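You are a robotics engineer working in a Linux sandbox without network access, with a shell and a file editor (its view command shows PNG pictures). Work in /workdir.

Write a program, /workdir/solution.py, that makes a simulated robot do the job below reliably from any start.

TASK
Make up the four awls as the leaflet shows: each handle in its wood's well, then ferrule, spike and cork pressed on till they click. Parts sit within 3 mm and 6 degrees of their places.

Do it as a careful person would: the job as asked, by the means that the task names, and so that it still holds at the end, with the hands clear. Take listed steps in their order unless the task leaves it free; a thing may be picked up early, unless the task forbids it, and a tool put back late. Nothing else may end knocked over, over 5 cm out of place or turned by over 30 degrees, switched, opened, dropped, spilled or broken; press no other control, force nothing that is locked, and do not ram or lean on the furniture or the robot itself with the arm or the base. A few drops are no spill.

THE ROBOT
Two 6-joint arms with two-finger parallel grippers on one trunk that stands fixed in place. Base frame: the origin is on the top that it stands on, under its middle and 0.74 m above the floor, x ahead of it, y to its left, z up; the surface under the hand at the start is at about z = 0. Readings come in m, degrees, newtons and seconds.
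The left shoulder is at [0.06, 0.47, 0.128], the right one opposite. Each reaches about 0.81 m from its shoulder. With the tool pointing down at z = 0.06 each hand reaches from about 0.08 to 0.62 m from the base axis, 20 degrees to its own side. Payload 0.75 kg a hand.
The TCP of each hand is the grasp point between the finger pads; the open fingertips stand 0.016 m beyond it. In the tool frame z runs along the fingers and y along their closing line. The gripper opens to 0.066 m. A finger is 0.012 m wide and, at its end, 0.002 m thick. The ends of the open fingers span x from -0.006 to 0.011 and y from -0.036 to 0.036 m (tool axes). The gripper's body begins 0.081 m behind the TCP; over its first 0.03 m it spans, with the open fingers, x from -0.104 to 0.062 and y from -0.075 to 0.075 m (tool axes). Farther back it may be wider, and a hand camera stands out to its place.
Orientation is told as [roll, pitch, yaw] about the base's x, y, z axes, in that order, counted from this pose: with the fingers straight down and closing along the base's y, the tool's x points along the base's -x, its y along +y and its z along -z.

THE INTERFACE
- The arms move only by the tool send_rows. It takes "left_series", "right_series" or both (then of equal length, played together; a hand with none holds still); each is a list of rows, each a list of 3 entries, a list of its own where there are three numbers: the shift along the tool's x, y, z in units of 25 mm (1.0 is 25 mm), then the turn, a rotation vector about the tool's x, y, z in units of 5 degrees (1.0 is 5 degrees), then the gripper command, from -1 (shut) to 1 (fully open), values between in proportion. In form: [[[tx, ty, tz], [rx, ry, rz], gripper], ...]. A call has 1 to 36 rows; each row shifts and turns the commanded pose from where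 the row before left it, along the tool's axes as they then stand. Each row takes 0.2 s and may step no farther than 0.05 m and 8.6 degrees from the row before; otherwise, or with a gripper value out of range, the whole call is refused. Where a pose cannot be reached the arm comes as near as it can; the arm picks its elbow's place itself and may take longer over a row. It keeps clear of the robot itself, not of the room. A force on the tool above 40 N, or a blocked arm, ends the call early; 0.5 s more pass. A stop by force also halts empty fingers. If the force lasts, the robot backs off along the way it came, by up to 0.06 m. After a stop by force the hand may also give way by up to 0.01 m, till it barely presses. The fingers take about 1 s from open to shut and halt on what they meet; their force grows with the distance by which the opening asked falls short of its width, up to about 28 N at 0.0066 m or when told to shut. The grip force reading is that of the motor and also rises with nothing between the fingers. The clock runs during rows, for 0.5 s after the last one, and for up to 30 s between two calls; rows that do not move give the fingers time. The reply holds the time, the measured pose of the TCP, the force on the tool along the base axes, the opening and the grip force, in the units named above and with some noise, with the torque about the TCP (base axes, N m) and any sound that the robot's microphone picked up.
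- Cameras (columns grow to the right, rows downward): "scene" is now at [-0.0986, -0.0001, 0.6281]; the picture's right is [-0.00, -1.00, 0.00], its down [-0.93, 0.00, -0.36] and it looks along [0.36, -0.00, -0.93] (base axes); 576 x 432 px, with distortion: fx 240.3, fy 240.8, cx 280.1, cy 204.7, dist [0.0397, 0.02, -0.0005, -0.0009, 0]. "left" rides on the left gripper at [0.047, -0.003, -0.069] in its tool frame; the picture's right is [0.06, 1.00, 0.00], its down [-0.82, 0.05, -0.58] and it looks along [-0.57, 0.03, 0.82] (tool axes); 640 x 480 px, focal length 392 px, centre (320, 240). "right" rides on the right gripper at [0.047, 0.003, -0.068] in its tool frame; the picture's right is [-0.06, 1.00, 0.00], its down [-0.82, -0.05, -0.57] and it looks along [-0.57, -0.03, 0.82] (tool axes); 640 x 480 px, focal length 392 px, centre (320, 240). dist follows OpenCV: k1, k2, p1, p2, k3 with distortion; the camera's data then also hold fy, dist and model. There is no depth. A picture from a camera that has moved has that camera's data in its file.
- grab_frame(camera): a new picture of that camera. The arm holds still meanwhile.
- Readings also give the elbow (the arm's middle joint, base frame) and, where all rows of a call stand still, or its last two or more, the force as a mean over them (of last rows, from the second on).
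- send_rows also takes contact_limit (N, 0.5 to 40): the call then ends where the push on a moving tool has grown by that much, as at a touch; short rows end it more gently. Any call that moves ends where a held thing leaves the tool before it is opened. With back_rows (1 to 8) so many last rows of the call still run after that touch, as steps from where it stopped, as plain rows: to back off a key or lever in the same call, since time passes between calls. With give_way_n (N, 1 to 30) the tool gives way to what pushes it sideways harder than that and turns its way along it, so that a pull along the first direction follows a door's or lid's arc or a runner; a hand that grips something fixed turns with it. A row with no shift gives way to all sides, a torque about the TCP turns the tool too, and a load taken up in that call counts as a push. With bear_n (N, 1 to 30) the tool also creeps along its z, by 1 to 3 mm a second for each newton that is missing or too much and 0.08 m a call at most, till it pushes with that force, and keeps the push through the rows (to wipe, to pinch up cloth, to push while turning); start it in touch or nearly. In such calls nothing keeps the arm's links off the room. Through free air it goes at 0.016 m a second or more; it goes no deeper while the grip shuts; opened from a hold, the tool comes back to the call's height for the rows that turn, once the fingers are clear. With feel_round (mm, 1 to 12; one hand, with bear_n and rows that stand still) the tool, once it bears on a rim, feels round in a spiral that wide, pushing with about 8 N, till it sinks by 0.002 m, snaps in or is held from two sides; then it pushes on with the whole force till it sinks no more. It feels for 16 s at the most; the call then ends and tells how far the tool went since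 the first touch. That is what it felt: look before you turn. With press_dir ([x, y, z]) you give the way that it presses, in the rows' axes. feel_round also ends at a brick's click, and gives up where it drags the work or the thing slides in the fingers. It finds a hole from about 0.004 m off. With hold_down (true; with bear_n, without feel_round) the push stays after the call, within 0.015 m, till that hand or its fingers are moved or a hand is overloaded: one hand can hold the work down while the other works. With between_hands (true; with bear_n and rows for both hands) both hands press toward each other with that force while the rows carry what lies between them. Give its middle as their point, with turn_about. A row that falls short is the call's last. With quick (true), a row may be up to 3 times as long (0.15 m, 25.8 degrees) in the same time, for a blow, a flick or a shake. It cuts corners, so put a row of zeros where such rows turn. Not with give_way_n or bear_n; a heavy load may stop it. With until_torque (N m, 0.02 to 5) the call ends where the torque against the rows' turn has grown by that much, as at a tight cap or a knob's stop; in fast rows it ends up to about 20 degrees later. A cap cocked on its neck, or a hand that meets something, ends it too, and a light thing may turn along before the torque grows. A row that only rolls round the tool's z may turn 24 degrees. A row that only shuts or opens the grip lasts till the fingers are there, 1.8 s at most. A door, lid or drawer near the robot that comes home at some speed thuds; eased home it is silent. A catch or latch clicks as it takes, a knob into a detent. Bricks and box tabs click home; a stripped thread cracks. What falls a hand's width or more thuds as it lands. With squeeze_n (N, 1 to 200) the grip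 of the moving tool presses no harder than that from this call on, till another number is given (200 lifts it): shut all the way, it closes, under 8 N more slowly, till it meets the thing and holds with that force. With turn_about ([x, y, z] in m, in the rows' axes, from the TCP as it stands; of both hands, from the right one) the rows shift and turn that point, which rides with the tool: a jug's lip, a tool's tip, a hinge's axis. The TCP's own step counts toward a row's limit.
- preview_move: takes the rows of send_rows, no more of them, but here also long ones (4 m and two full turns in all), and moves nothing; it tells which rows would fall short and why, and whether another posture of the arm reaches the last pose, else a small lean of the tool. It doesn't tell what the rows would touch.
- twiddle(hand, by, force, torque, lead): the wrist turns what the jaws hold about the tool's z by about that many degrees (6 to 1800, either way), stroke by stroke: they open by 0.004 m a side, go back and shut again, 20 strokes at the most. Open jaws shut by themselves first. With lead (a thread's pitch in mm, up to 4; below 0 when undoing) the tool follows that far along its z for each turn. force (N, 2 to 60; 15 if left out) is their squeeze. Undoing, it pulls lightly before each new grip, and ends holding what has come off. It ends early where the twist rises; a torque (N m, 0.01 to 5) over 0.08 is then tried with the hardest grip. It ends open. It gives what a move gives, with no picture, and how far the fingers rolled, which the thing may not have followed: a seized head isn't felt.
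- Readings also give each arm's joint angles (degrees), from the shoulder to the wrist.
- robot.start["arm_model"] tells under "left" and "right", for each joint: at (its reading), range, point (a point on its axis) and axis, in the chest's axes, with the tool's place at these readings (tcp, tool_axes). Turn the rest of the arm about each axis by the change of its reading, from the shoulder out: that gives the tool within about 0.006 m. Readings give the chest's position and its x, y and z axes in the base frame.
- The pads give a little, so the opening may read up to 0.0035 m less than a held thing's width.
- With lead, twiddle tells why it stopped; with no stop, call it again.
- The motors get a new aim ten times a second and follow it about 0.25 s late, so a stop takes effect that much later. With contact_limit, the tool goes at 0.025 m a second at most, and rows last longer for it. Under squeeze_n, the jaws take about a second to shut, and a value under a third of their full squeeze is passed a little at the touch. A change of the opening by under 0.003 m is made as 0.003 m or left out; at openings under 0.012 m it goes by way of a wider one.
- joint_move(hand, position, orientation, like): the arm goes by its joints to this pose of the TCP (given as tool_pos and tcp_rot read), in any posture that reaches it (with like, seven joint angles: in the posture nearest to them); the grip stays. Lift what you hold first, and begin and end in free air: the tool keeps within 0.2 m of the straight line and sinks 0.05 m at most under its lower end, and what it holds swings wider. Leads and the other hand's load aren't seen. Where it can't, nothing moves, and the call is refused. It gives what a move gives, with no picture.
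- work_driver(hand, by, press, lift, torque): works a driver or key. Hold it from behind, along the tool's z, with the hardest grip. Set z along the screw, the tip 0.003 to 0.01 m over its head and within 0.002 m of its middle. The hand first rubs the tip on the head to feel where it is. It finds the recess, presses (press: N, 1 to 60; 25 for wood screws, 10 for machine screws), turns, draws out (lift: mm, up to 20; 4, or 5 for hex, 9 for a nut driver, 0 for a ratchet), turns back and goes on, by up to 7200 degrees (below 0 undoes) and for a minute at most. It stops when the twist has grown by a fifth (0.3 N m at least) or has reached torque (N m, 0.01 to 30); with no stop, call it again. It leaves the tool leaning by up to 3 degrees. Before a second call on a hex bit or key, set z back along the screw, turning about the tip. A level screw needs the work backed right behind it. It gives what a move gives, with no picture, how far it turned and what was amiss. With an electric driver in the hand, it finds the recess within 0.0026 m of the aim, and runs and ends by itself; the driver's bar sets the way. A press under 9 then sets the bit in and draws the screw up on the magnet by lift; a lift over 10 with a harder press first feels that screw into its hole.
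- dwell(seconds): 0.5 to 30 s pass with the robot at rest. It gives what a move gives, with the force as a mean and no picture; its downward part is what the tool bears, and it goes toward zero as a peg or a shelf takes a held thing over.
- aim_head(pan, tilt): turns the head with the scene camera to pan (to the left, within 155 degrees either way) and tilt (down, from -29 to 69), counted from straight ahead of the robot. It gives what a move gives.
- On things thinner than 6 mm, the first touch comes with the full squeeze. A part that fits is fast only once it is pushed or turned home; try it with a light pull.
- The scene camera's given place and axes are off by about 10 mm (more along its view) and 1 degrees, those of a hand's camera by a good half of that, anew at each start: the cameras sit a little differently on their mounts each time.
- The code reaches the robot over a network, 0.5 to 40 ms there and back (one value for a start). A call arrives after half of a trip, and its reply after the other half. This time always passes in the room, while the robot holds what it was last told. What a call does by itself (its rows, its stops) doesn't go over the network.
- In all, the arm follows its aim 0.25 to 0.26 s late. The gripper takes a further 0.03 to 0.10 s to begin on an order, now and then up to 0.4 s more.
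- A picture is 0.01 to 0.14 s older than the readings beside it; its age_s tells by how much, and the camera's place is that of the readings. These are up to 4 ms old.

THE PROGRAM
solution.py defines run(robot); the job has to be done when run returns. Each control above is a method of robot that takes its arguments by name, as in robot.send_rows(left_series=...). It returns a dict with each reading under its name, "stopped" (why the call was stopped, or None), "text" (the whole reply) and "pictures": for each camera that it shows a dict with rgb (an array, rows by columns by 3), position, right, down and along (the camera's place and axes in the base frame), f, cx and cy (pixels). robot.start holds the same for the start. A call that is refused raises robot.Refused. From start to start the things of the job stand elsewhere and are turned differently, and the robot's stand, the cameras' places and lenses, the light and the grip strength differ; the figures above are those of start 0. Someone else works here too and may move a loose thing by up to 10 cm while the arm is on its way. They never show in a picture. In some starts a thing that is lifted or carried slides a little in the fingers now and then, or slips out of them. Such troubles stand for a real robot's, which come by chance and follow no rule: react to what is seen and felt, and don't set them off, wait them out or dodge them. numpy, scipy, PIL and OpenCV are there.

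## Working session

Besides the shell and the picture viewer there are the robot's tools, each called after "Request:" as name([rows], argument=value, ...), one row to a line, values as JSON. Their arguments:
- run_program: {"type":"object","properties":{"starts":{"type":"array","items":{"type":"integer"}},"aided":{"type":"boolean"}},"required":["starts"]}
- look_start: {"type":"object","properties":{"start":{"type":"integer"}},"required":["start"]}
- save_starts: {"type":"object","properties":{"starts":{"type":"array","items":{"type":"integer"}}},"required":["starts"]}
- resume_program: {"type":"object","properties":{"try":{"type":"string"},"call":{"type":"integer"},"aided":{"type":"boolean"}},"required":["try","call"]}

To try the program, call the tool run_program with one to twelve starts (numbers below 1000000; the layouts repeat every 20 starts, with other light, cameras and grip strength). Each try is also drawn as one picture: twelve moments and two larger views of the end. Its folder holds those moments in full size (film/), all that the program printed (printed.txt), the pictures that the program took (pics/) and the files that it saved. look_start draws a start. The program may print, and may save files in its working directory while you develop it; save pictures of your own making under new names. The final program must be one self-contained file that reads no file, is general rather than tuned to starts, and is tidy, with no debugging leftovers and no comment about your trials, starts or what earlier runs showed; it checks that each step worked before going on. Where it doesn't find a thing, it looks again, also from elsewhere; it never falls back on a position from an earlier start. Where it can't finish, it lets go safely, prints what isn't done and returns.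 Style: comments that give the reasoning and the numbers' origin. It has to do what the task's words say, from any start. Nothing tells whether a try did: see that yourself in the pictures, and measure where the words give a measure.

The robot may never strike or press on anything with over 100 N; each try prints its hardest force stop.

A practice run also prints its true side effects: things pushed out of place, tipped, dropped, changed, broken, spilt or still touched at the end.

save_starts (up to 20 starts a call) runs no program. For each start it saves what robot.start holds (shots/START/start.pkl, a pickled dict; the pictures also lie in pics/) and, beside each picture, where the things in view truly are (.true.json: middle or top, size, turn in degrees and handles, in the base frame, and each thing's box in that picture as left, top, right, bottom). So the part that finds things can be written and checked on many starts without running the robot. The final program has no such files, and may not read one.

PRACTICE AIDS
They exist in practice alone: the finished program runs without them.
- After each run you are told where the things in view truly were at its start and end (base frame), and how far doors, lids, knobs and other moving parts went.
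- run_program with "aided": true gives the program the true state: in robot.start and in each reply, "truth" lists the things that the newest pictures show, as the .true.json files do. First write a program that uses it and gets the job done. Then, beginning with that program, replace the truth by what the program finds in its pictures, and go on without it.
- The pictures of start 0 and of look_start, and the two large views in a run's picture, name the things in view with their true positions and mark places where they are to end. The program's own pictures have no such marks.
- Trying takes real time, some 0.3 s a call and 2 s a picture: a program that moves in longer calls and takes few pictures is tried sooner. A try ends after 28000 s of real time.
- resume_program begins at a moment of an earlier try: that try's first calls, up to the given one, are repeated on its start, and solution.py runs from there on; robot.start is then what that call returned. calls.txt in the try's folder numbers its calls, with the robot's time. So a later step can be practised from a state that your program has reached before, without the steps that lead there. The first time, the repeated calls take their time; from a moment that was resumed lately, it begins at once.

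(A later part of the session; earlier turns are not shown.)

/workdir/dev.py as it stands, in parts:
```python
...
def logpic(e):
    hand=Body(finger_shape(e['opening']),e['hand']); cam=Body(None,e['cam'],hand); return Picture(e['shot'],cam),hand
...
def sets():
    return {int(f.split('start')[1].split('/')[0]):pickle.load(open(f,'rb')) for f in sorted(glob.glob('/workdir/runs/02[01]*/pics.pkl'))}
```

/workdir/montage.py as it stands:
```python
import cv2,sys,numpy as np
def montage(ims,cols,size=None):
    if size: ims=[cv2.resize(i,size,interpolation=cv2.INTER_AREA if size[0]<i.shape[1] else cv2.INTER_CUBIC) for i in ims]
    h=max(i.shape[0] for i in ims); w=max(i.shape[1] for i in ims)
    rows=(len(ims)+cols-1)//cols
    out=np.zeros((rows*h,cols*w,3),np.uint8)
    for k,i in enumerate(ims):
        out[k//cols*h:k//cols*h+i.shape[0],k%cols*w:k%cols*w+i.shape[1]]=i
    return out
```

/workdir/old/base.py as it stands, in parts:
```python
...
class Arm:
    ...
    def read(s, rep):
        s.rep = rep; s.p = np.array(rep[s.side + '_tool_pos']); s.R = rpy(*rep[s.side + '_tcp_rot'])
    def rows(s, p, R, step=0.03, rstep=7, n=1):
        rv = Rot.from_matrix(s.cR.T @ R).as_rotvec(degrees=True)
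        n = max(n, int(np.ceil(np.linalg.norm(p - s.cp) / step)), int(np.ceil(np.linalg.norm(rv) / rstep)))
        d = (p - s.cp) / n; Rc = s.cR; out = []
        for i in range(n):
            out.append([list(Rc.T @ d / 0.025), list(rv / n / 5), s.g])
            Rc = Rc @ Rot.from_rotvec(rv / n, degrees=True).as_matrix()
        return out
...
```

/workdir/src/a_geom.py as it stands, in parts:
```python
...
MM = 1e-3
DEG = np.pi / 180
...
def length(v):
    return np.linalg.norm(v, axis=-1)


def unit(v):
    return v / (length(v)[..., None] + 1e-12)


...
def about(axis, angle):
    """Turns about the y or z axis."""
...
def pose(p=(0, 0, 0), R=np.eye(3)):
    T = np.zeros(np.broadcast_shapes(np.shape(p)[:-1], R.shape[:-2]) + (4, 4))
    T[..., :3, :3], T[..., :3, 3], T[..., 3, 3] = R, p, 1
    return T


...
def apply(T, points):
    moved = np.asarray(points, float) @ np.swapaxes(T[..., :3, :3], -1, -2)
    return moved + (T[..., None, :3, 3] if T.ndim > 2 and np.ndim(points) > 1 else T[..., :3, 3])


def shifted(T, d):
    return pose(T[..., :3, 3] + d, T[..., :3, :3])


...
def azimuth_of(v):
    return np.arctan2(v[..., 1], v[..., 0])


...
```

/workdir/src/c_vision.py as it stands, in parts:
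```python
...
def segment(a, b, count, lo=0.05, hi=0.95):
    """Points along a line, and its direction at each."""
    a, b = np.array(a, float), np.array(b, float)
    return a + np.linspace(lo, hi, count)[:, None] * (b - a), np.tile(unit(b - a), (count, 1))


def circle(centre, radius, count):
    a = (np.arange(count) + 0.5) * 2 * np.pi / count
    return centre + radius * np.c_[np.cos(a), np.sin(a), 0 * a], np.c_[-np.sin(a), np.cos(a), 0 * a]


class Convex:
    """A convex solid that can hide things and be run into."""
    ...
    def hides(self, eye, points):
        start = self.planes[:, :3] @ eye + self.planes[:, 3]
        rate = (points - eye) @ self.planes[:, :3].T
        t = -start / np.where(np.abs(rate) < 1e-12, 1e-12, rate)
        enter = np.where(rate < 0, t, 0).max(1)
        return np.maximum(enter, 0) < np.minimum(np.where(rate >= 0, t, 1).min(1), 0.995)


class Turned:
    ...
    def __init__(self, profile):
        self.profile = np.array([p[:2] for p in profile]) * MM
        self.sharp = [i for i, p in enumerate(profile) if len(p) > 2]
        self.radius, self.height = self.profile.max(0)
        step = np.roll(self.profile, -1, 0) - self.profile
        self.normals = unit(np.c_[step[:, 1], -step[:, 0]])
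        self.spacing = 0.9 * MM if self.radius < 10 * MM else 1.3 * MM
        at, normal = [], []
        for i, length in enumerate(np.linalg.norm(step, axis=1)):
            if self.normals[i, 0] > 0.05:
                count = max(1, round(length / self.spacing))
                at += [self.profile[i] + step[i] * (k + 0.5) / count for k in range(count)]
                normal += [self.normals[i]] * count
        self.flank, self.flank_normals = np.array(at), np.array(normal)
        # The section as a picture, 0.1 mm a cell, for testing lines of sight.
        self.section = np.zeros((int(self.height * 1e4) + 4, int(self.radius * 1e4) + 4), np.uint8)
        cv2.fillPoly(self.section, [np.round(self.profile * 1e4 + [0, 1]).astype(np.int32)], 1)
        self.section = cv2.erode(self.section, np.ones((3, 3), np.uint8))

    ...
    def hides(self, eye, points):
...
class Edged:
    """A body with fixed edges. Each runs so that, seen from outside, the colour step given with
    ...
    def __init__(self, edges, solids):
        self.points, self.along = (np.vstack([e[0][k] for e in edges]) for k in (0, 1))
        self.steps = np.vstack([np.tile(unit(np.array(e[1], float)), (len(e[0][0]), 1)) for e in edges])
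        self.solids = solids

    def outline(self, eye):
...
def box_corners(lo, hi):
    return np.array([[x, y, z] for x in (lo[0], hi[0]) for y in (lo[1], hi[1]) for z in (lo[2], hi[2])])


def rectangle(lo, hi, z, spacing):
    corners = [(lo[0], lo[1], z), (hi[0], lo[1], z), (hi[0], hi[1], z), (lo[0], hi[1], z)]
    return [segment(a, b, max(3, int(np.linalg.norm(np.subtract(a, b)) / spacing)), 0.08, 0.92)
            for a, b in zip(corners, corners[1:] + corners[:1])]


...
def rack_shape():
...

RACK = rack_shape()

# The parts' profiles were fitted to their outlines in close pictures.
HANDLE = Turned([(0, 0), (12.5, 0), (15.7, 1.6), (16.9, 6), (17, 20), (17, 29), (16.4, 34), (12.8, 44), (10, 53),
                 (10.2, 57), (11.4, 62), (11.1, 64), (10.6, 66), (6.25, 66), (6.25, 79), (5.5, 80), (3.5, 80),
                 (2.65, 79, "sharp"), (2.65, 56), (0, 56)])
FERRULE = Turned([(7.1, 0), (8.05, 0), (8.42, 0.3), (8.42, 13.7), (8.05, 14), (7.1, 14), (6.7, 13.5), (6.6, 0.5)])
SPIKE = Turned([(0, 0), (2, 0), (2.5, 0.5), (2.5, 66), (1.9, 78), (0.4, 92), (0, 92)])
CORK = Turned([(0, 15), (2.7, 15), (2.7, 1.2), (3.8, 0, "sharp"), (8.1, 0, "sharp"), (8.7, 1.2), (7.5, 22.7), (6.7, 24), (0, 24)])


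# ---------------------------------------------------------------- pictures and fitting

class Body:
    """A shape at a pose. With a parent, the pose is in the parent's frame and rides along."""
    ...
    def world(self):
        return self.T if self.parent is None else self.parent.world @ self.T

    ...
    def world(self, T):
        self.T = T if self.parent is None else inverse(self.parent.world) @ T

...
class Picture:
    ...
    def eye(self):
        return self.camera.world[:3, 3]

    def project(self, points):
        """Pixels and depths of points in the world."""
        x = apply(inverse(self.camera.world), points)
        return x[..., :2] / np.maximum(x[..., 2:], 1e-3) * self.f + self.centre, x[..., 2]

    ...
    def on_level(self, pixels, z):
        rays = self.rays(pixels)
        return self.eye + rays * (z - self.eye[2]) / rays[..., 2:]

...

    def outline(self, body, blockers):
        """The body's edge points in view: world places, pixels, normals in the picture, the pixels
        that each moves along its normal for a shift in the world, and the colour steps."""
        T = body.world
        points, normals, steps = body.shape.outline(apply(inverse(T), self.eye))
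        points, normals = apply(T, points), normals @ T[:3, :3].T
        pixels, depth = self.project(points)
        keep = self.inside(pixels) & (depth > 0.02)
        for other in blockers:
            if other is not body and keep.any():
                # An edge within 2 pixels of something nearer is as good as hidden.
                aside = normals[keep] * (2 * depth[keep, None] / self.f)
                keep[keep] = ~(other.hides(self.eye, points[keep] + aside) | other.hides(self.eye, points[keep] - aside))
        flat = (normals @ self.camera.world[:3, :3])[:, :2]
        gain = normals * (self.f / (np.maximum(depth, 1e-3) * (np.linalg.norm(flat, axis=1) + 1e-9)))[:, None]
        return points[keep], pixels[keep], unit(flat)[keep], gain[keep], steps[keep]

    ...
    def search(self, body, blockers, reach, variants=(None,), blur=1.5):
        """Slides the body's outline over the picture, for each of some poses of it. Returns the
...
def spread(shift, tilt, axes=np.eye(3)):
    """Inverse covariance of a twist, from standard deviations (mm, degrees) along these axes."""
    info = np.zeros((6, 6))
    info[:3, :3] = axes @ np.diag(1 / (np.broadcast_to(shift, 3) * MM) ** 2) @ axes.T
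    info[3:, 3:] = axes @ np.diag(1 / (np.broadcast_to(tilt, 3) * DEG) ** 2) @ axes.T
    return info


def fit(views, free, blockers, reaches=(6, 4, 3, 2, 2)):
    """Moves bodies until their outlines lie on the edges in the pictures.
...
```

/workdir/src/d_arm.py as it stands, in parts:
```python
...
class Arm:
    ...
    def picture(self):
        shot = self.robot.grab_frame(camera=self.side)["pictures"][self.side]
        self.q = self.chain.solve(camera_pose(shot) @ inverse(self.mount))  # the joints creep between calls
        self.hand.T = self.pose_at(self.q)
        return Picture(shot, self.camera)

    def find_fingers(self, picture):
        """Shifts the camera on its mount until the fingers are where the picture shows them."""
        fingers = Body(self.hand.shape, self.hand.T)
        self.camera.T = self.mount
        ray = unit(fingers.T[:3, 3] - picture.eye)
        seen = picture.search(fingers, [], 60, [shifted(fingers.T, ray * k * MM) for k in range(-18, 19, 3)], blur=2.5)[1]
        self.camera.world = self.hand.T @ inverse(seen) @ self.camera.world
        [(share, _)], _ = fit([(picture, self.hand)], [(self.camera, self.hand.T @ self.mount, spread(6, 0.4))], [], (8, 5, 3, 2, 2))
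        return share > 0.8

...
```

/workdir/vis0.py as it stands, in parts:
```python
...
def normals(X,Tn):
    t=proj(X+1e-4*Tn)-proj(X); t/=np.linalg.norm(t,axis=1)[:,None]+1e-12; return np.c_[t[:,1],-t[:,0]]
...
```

View /workdir/v/a.png

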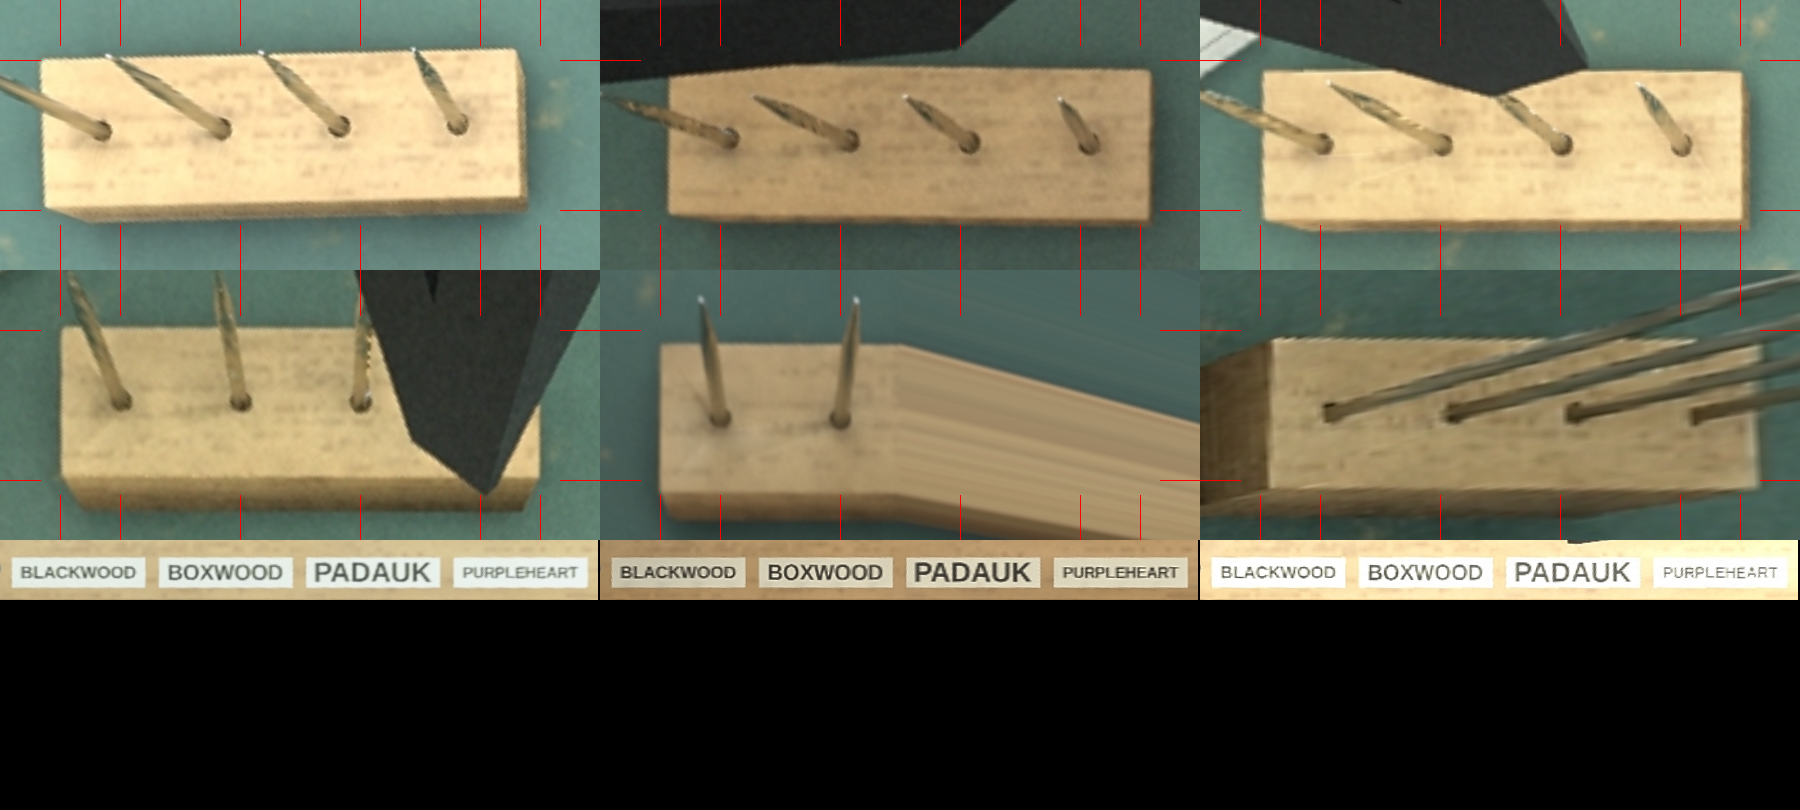

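```bash
cd /workdir && python3 - <<'EOF'
s=open('src/c_vision.py').read()
s=s.replace('''        self.flank, self.flank_normals = np.array(at), np.array(normal)
''','''        self.flank, self.flank_normals = np.array(at), np.array(normal)
        rings = np.array([circle([0, 0, z], r, 14)[0] for r, z in self.profile])
        self.pieces = [np.vstack(rings[i:i + 2]) for i in np.flatnonzero(self.normals[:, 0] > 0.05)]
''')
s=s.replace('''        self.solids = solids
''','''        self.solids, self.pieces = solids, [solid.corners for solid in solids]
''')
s=s.replace('''RACK = rack_shape()
''','''RACK = rack_shape()

# The loose block that the spikes stand in, and the leaflet's folded card, measured like the rack.
# The block's origin is under its middle; the leaflet's is in the middle of its front foot.
BLOCK_HALF, BLOCK_HEIGHT = np.array([0.025, 0.08]), 0.028
BLOCK_HOLES = np.array([[0, y, 0.006] for y in (0.06, 0.02, -0.02, -0.06)])
BLOCK = Edged([(side, (-1, -0.3, 0)) for side in rectangle(-BLOCK_HALF, BLOCK_HALF, BLOCK_HEIGHT, 0.003)],
              [Convex(box_corners([*-BLOCK_HALF, 0], [*BLOCK_HALF, BLOCK_HEIGHT - 0.0005]))])
LEAFLET = Edged([(segment(a, b, count), (-1, 0, 0)) for a, b, count in (((0.02, 0.21, 0.055), (0, 0.21, 0), 20),
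                                                                        ((0, 0.21, 0), (0, -0.21, 0), 50),
                                                                        ((0, -0.21, 0), (0.02, -0.21, 0.055), 20))],
                [Convex([(x, y, z) for x, z in ((0, 0), (0.0965, 0.265), (0.193, 0)) for y in (-0.21, 0.21)])])
''')
s=s.replace('''    def outline(self, body, blockers):''','''    def silhouette(self, shape, T, corner, size):
        """A mask of the shape at this pose, in a window of the picture."""
        mask = np.zeros(size[::-1], np.uint8)
        for piece in shape.pieces:
            pixels = np.round((self.project(apply(T, piece))[0] - corner) * 16).astype(np.int32)
            cv2.fillConvexPoly(mask, cv2.convexHull(pixels), 1, shift=4)
        return mask

    def outline(self, body, blockers):''')
open('src/c_vision.py','w').write(s)
s=open('src/d_arm.py').read()
s=s.replace("seen = picture.search(fingers, [], 60, [shifted(fingers.T, ray * k * MM) for k in range(-18, 19, 3)], blur=2.5)[1]","seen = picture.search(fingers, [], 110, [shifted(fingers.T, ray * k * MM) for k in range(-30, 31, 2)], blur=3)[1]")
open('src/d_arm.py','w').write(s)
EOF
cat > src/f_find.py <<'EOF'


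# ---------------------------------------------------------------- finding things

class Kind:
    """What a sort of thing is like. All measures are in mm along its axis, from its foot.

    balls: (station, radius) of balls that cover it. lying: the height of its foot's middle and the
    slope of its axis (degrees) when it lies on its side. station: where it is gripped. width: the
    opening that is read there. entry, home: the height over the handle's foot at which it meets the
    awl, and at which it has clicked."""

    def __init__(self, name, shape, balls=(), lying=None, station=0, width=0, entry=0, home=0):
        self.name, self.shape, self.lying = name, shape, lying
        self.balls = np.array([[0, 0, s, r] for s, r in balls]).reshape(-1, 4) * MM
        self.station, self.width, self.entry, self.home = np.array([station, width, entry, home]) * MM
        self.middle = np.vstack(shape.pieces).mean(0)

    def on_side(self, place, azimuth):
        """Lying on the table with its middle over a place and its top toward the azimuth."""
        R = about(Z, azimuth) @ about(Y, (90 - self.lying[1]) * DEG)
        return pose([*(place - R @ self.middle)[:2], self.lying[0] * MM], R)

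    def rests(self, place):
        """The ways in which it can rest on the table at a place."""
        place = place * [1, 1, 0]
        if self is HOLDER:
            return [pose(place, about(Z, a)) for a in np.radians(np.arange(0, 180, 10))]
        poses = [self.on_side(place, a) for a in np.radians(np.arange(0, 360, 6 if self is SPIKES else 15))]
        return poses if self is SPIKES else [pose(place)] + poses


HANDLES = Kind("handle", HANDLE, [(12, 18.5), (28, 18.5), (44, 14.5), (60, 13), (74, 9)], (17, -4), 72, 11.5, 24, 0)
FERRULES = Kind("ferrule", FERRULE, [(7, 10.5)], (8.4, 0), 9, 15.8, 80, 66)
SPIKES = Kind("spike", SPIKE, [(s, 4) for s in range(2, 92, 8)], (2.5, 0), 35, 3.7, 80, 56)
CORKS = Kind("cork", CORK, [(6, 10.5), (18, 10)], (8.7, -2), 16, 14.6, 148, 133)
HOLDER = Kind("spike block", BLOCK)
WOODS = ("BLACKWOOD", "BOXWOOD", "PADAUK", "PURPLEHEART")
TABLE_LO, TABLE_HI = np.array([-0.1, -0.5]), np.array([0.68, 0.56])  # the part of the table that the arms reach


class Part(Body):
    """A thing of the job. Its parent is the hand that holds it, or the block or handle that it sits in."""

    def __init__(self, kind, T, parent=None):
        super().__init__(kind.shape, T, parent)
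        self.kind, self.wood, self.well, self.clicked = kind, None, None, False

    @property
    def middle(self):
        return apply(self.world, self.kind.middle)

    @property
    def upright(self):
        return self.world[2, 2] > np.cos(20 * DEG)

    def balls(self, T):
        return np.c_[apply(T, self.kind.balls[:, :3]), self.kind.balls[:, 3]]

    def attach(self, parent):
        T, self.parent = self.world, parent
        self.world = T

    def rest_doubt(self, shift):
        """What is known of a thing on the table whose place is doubtful by shift (mm)."""
        if self.upright:
            return spread([shift, shift, 0.6], [0.5, 0.5, 10])
        return spread([shift, shift, 0.6], [5, 5 if self.kind is HANDLES else 1.5, 12], about(Z, azimuth_of(self.world[:3, 2])))


class Backdrop:
    """Sorts a picture's pixels into bare table, known bodies, and what stands out from the table."""

    def __init__(self, picture, bodies, balls):
        self.picture = picture
        grid = np.stack(np.meshgrid(*[np.arange(1.5, n, 4) for n in picture.size]), -1)
        spots = picture.on_level(grid.reshape(-1, 2), 0)
        rays = unit(picture.rays(grid.reshape(-1, 2)))
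        free = (rays[:, 2] < -0.35) & ((spots[:, :2] > TABLE_LO) & (spots[:, :2] < TABLE_HI)).all(1)
        for *centre, radius in balls:
            free &= length(np.cross(rays, centre - picture.eye)) > radius
        for body in bodies:
            free[free] = ~body.hides(picture.eye, spots[free])
        free = cv2.erode(free.reshape(grid.shape[:2]).astype(np.uint8), np.ones((3, 3), np.uint8))
        self.free = cv2.resize(free, tuple(picture.size), interpolation=cv2.INTER_NEAREST)
        # Brightness of red, and red and blue against green, as logarithms: shadows leave the last two alone.
        shade = np.log(cv2.GaussianBlur(picture.rgb, (0, 0), 0.8) + 10)
        colour = shade[..., [0, 0, 2]] - shade[..., 1:2] * np.float32([0, 1, 1])
        self.colour = colour - (np.median(colour[self.free > 0][::7], 0) if self.free.any() else 0)
        self.thing = np.clip((length(self.colour[..., 1:]) - 0.06) / 0.14, 0, 1).astype(np.float32)

    def window(self, shape, T, margin):
        pixels, depth = self.picture.project(apply(T, np.vstack(shape.pieces)))
        corner = np.floor(pixels.min(0)).astype(int) - margin
        return corner, np.ceil(pixels.max(0)).astype(int) + margin - corner

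    def crop(self, image, corner, size):
        return cv2.warpAffine(image, np.c_[np.eye(2), -corner], tuple(size), flags=cv2.INTER_NEAREST)

    def match(self, shape, T, reach):
        """Slides the silhouette over the picture. The score is how much it covers of things, less how
        much there is of them in a rim around it. Returns the best score and the pose for it."""
        corner, size = self.window(shape, T, 6)
        inside = self.picture.silhouette(shape, T, corner, size)
        rim = cv2.dilate(inside, np.ones((11, 11), np.uint8)) - cv2.dilate(inside, np.ones((3, 3), np.uint8))
        free = self.crop(self.free, corner - reach, size + 2 * reach).astype(np.float32)
        thing = self.crop(self.thing, corner - reach, size + 2 * reach) * free
        (inner, seen), (outer, rim_seen) = [[cv2.matchTemplate(image, mask.astype(np.float32), cv2.TM_CCORR) / mask.sum()
                                             for image in (thing, free)] for mask in (inside, rim)]
        score = inner / np.maximum(seen, 0.75) - outer / np.maximum(rim_seen, 0.3) - 0.1 * (1 - seen)
        _, best, _, at = cv2.minMaxLoc(score)
        middle = apply(T, np.vstack(shape.pieces).mean(0))
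        return best, shifted(T, self.picture.on_level(self.picture.project(middle)[0] + at - reach, middle[2]) - middle)

    def within(self, body):
        """The share of the body that is in view, how much of that stands out, and its colour."""
        corner, size = self.window(body.shape, body.world, 2)
        if size.max() > 2000:
            return 0, 0, np.zeros(3)
        inside = self.picture.silhouette(body.shape, body.world, corner, size) > 0
        seen = inside & (self.crop(self.free, corner, size) > 0)
        if not seen.any():
            return 0, 0, np.zeros(3)
        return seen.sum() / inside.sum(), self.crop(self.thing, corner, size)[seen].mean(), np.median(self.crop(self.colour, corner, size)[seen], 0)

    def explain(self, body):
        mask = self.picture.silhouette(body.shape, body.world, np.zeros(2), self.picture.size)
        self.free[cv2.dilate(mask, np.ones((5, 5), np.uint8)) > 0] = 0

    def blobs(self):
        """Middles, half sizes (pixels) and areas (square mm, across the line of sight) of what stands out."""
        mask = cv2.morphologyEx(((self.thing > 0.6) & (self.free > 0)).astype(np.uint8), cv2.MORPH_OPEN, np.ones((3, 3), np.uint8))
        _, _, stats, middles = cv2.connectedComponentsWithStats(mask)
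        for box, middle in zip(stats[1:], middles[1:]):
            depth = self.picture.project(self.picture.on_level(middle, 0.01))[1]
            yield middle, box[2:4] // 2, box[4] * (depth / self.picture.f / MM) ** 2
EOF
cat > t_colour.py <<'EOF'
from dev import *
D=sets(); allT=pickle.load(open('allT.pkl','rb')); rows={}
KN={'handle':HANDLES,'ferrule':FERRULES,'cork':CORKS}
BALLS=[[0,0,0.02,0.055]]+[[-0.13*z,0,z,0.035] for z in np.arange(0.06,0.6,0.04)]+[[0.06,s*0.47,z,r] for s in(1,-1) for z,r in((0,0.11),(0.1,0.075))]
t0=time.time()
for s,(P,x) in D.items():
    if s==7: continue
    for e in P[2:]:
        pic,hand=logpic(e); rack=Body(RACK,e['rack']); bd=Backdrop(pic,[hand,rack],BALLS)
        for t in allT[s]:
            k=[v for n,v in KN.items() if n in t['name']]
            if not k: continue
            k=k[0]; p=np.array(t['centre']); T=k.on_side(p,t['yaw']*DEG) if k is CORKS else pose(p*[1,1,0]); part=Part(k,T)
            px,dep=pic.project(p)
            if not pic.inside(px,10) or dep>0.45 or dep<0.05: continue
            sc,part.T=bd.match(k.shape,T,np.array([14,14])); vis,th,col=bd.within(part)
            if vis>0.85 and sc>0.5:
                q,_=fit([(pic,part)],[(part,part.T,part.rest_doubt(4))],[hand,rack],(4,3,2,2))
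                rows.setdefault(t['name'],[]).append(np.r_[sc,th,col,q[0][0]])
print(time.time()-t0)
for n,r in rows.items():
    r=np.array(r); print(n,len(r))
    for pc in(1,10,50,99): print('   ',np.percentile(r,pc,axis=0))
EOF
python3 t_colour.py
```

```text
14.073137283325195
cork guard 141
    [ 0.77  0.99  0.28  0.24 -0.30  0.76]
    [ 0.87  1.00  0.49  0.29 -0.28  0.84]
    [ 0.96  1.00  0.62  0.39 -0.26  0.95]
    [ 0.99  1.00  0.80  0.44 -0.17  1.00]
brass ferrule 149
    [ 0.69  0.76 -0.52  0.20 -0.74  0.83]
    [ 0.85  0.92 -0.39  0.23 -0.64  0.90]
    [ 0.97  0.99 -0.20  0.29 -0.51  0.93]
    [ 0.99  1.00  0.22  0.40 -0.06  1.00]
boxwood handle 40
    [ 0.55  0.98  0.39  0.31 -0.67  0.80]
    [ 0.64  1.00  0.47  0.34 -0.66  0.87]
    [ 0.88  1.00  0.59  0.38 -0.63  0.94]
    [ 0.97  1.00  0.68  0.43 -0.47  1.00]
padauk handle 23
    [ 0.85  1.00  0.09  0.78 -0.31  0.80]
    [ 0.89  1.00  0.15  0.87 -0.29  0.92]
    [ 0.95  1.00  0.25  0.96 -0.23  0.97]
    [ 0.98  1.00  0.40  1.03 -0.10  1.00]
blackwood handle 19
    [ 0.62  0.62 -0.92  0.16 -0.05  0.63]
    [ 0.64  0.71 -0.80  0.18 -0.03  0.80]
    [ 0.76  0.79 -0.66  0.21 -0.01  0.89]
    [ 0.92  0.92 -0.48  0.27  0.02  0.99]
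purpleheart handle 36
    [ 0.57  0.98 -0.46  0.55  0.31  0.76]
    [ 0.66  0.99 -0.34  0.58  0.32  0.85]
    [ 0.97  1.00 -0.15  0.62  0.37  0.94]
    [0.99 1.00 0.02 0.71 0.44 0.99]
```

```bash
cd /workdir && ls -la . src && cat src/a_geom.py src/b_chain.py
```

```text
.:
total 276
drwxr-xr-x  9 agent agent  4096 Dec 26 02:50 .
drwxr-xr-x 22 root  root   4096 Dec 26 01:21 ..
-rw-r--r--  1 agent agent 47290 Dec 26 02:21 allT.pkl
-rw-r--r--  1 agent agent   828 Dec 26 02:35 an.py
-rw-r--r--  1 agent agent 77897 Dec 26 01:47 calfits.pkl
-rw-r--r--  1 agent agent  1706 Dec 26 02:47 dev.py
-rw-r--r--  1 agent agent   944 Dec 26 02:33 devhook.py
-rw-r--r--  1 agent agent  3721 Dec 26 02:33 e1.py
-rw-r--r--  1 agent agent  3437 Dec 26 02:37 e2.py
-rw-r--r--  1 agent agent  3850 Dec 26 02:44 e3.py
-rw-r--r--  1 agent agent  2225 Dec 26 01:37 fing.pkl
-rw-r--r--  1 agent agent   301 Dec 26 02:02 heard.py
-rw-r--r--  1 agent agent  1435 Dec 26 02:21 map.py
-rw-r--r--  1 agent agent   449 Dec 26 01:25 montage.py
drwxr-xr-x  3 agent agent  4096 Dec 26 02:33 old
drwxr-xr-x  2 agent agent  4096 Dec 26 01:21 pics
-rw-r--r--  1 agent agent  3938 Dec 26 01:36 rackfit.pkl
-rw-r--r--  1 agent agent   922 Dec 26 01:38 racks.pkl
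drwxr-xr-x 31 agent agent  4096 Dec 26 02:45 runs
-rw-r--r--  1 agent agent   348 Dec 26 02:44 sheet.py
drwxr-xr-x 22 agent agent  4096 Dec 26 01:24 shots
-rw-r--r--  1 agent agent 46268 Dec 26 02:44 solution.py
drwxr-xr-x  2 agent agent  4096 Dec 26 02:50 src
drwxr-xr-x  3 agent agent  4096 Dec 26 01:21 start0
-rw-r--r--  1 agent agent  1244 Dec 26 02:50 t_colour.py
-rw-r--r--  1 agent agent  1964 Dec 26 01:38 top0.py
drwxr-xr-x  2 agent agent  4096 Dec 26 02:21 v
-rw-r--r--  1 agent agent  2056 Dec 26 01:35 vis0.py

src:
total 68
drwxr-xr-x 2 agent agent  4096 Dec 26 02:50 .
drwxr-xr-x 9 agent agent  4096 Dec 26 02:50 ..
-rw-r--r-- 1 agent agent  2563 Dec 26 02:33 a_geom.py
-rw-r--r-- 1 agent agent  2335 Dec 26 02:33 b_chain.py
-rw-r--r-- 1 agent agent 20931 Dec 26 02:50 c_vision.py
-rw-r--r-- 1 agent agent 10990 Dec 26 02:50 d_arm.py
-rw-r--r-- 1 agent agent  6260 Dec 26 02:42 e_room.py
-rw-r--r-- 1 agent agent  7542 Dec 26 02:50 f_find.py
import cv2
import numpy as np
from scipy.ndimage import gaussian_filter1d
from scipy.spatial import ConvexHull
from scipy.spatial.transform import Rotation

MM = 1e-3
DEG = np.pi / 180
UP = np.array([0.0, 0.0, 1.0])
Y, Z = 1, 2


class Setback(Exception):
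    """A step did not go as meant; the caller looks again and tries anew."""


# ---------------------------------------------------------------- poses (4 x 4 matrices, or stacks of them)

def length(v):
    return np.linalg.norm(v, axis=-1)


def unit(v):
    return v / (length(v)[..., None] + 1e-12)


def turn(rotvec):
    return Rotation.from_rotvec(rotvec).as_matrix()


def about(axis, angle):
    """Turns about the y or z axis."""
    R = np.zeros(np.shape(angle) + (3, 3))
    i, j = (axis + 1) % 3, (axis + 2) % 3
    R[..., axis, axis] = 1
    R[..., i, i] = R[..., j, j] = np.cos(angle)
    R[..., j, i], R[..., i, j] = np.sin(angle), -np.sin(angle)
    return R


def pose(p=(0, 0, 0), R=np.eye(3)):
    T = np.zeros(np.broadcast_shapes(np.shape(p)[:-1], R.shape[:-2]) + (4, 4))
    T[..., :3, :3], T[..., :3, 3], T[..., 3, 3] = R, p, 1
    return T


def inverse(T):
    back = np.swapaxes(T[..., :3, :3], -1, -2)
    return pose(-(back @ T[..., :3, 3:])[..., 0], back)


def apply(T, points):
    moved = np.asarray(points, float) @ np.swapaxes(T[..., :3, :3], -1, -2)
    return moved + (T[..., None, :3, 3] if T.ndim > 2 and np.ndim(points) > 1 else T[..., :3, 3])


def shifted(T, d):
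    return pose(T[..., :3, 3] + d, T[..., :3, :3])


def nudged(T, twist):
    """T shifted by twist[:3] and turned about its own origin by twist[3:]."""
    return pose(T[:3, 3] + twist[:3], turn(twist[3:]) @ T[:3, :3])


def twist_to(A, B):
    """The twist with nudged(A, twist) == B."""
    return np.r_[B[:3, 3] - A[:3, 3], Rotation.from_matrix(B[:3, :3] @ A[:3, :3].T).as_rotvec()]


def angle_between(a, b):
    return np.arctan2(length(np.cross(a, b)), np.sum(a * b, -1))


def rotation_onto(a, b):
    """The least turn that takes the direction a to b."""
    return turn(unit(np.cross(a, b)) * angle_between(a, b))


def nearest_rotation(M):
    u, _, vt = np.linalg.svd(M)
    return u @ vt


def heading(azimuth):
    return about(Z, azimuth)[..., 0]


def azimuth_of(v):
    return np.arctan2(v[..., 1], v[..., 0])


def attitude(azimuth, lean):
    """Tool axes with a level closing line. The camera looks toward the azimuth; a positive lean
    swings the fingers that way too, so that the camera hangs under the hand."""
    return about(Z, azimuth) @ about(Y, np.pi - np.asarray(lean))


# ---------------------------------------------------------------- kinematics

class Chain:
    """One arm, with the lengths of the robot's own model. Its angles are: the bearing of the arm,
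    the upper arm's tilt from upright, the elbow's bend, and the wrist's roll, pitch and roll."""

    def __init__(self, model, chest):
        shoulder, elbow, wrist, tcp = np.array([*np.array(model["point"])[[1, 3, 5]], model["tcp"]]) + chest
        self.shoulder = shoulder
        self.upper, self.fore, self.hand = length(elbow - shoulder), length(wrist - elbow), length(tcp - wrist)

    def frames(self, q):
        """The frames that follow each joint, and the places of the elbow and the wrist."""
        frames = [about(Z, q[..., 0])]
        for k, axis in enumerate((Y, Y, Z, Y, Z), 1):
            frames.append(frames[-1] @ about(axis, q[..., k]))
        elbow = self.shoulder + self.upper * frames[1][..., 2]
        return frames, elbow, elbow + self.fore * frames[2][..., 2]

    def forward(self, q):
        frames, _, wrist = self.frames(q)
        return pose(wrist + self.hand * frames[5][..., 2], frames[5])

    def jacobian(self, q, point):
        """The shift of a point that rides with the tool, and the tool's turn, per joint angle."""
        frames, elbow, wrist = self.frames(q)
        axes = np.array([frame[:, axis] for frame, axis in zip(frames, (Z, Y, Y, Z, Y, Z))])
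        places = np.array([self.shoulder, self.shoulder, elbow, wrist, wrist, wrist])
        return np.vstack([np.cross(axes, point - places).T, axes.T])

    def solve(self, T):
        """The angles for a tool pose, elbow up and wrist pitched down. Out of reach, the elbow is straight."""
        to_wrist = T[..., :3, 3] - self.hand * T[..., :3, 2] - self.shoulder
        bend = np.arccos(np.clip((length(to_wrist) ** 2 - self.upper ** 2 - self.fore ** 2) / (2 * self.upper * self.fore), -1, 1))
        tilt = angle_between(to_wrist, UP) - np.arctan2(self.fore * np.sin(bend), self.upper + self.fore * np.cos(bend))
        bearing = azimuth_of(to_wrist)
        R = np.swapaxes(about(Z, bearing) @ about(Y, tilt + bend), -1, -2) @ T[..., :3, :3]
        return np.stack([bearing, tilt, bend, azimuth_of(R[..., 2]), np.arccos(np.clip(R[..., 2, 2], -1, 1)),
                         np.arctan2(R[..., 2, 1], -R[..., 2, 0])], -1)
```

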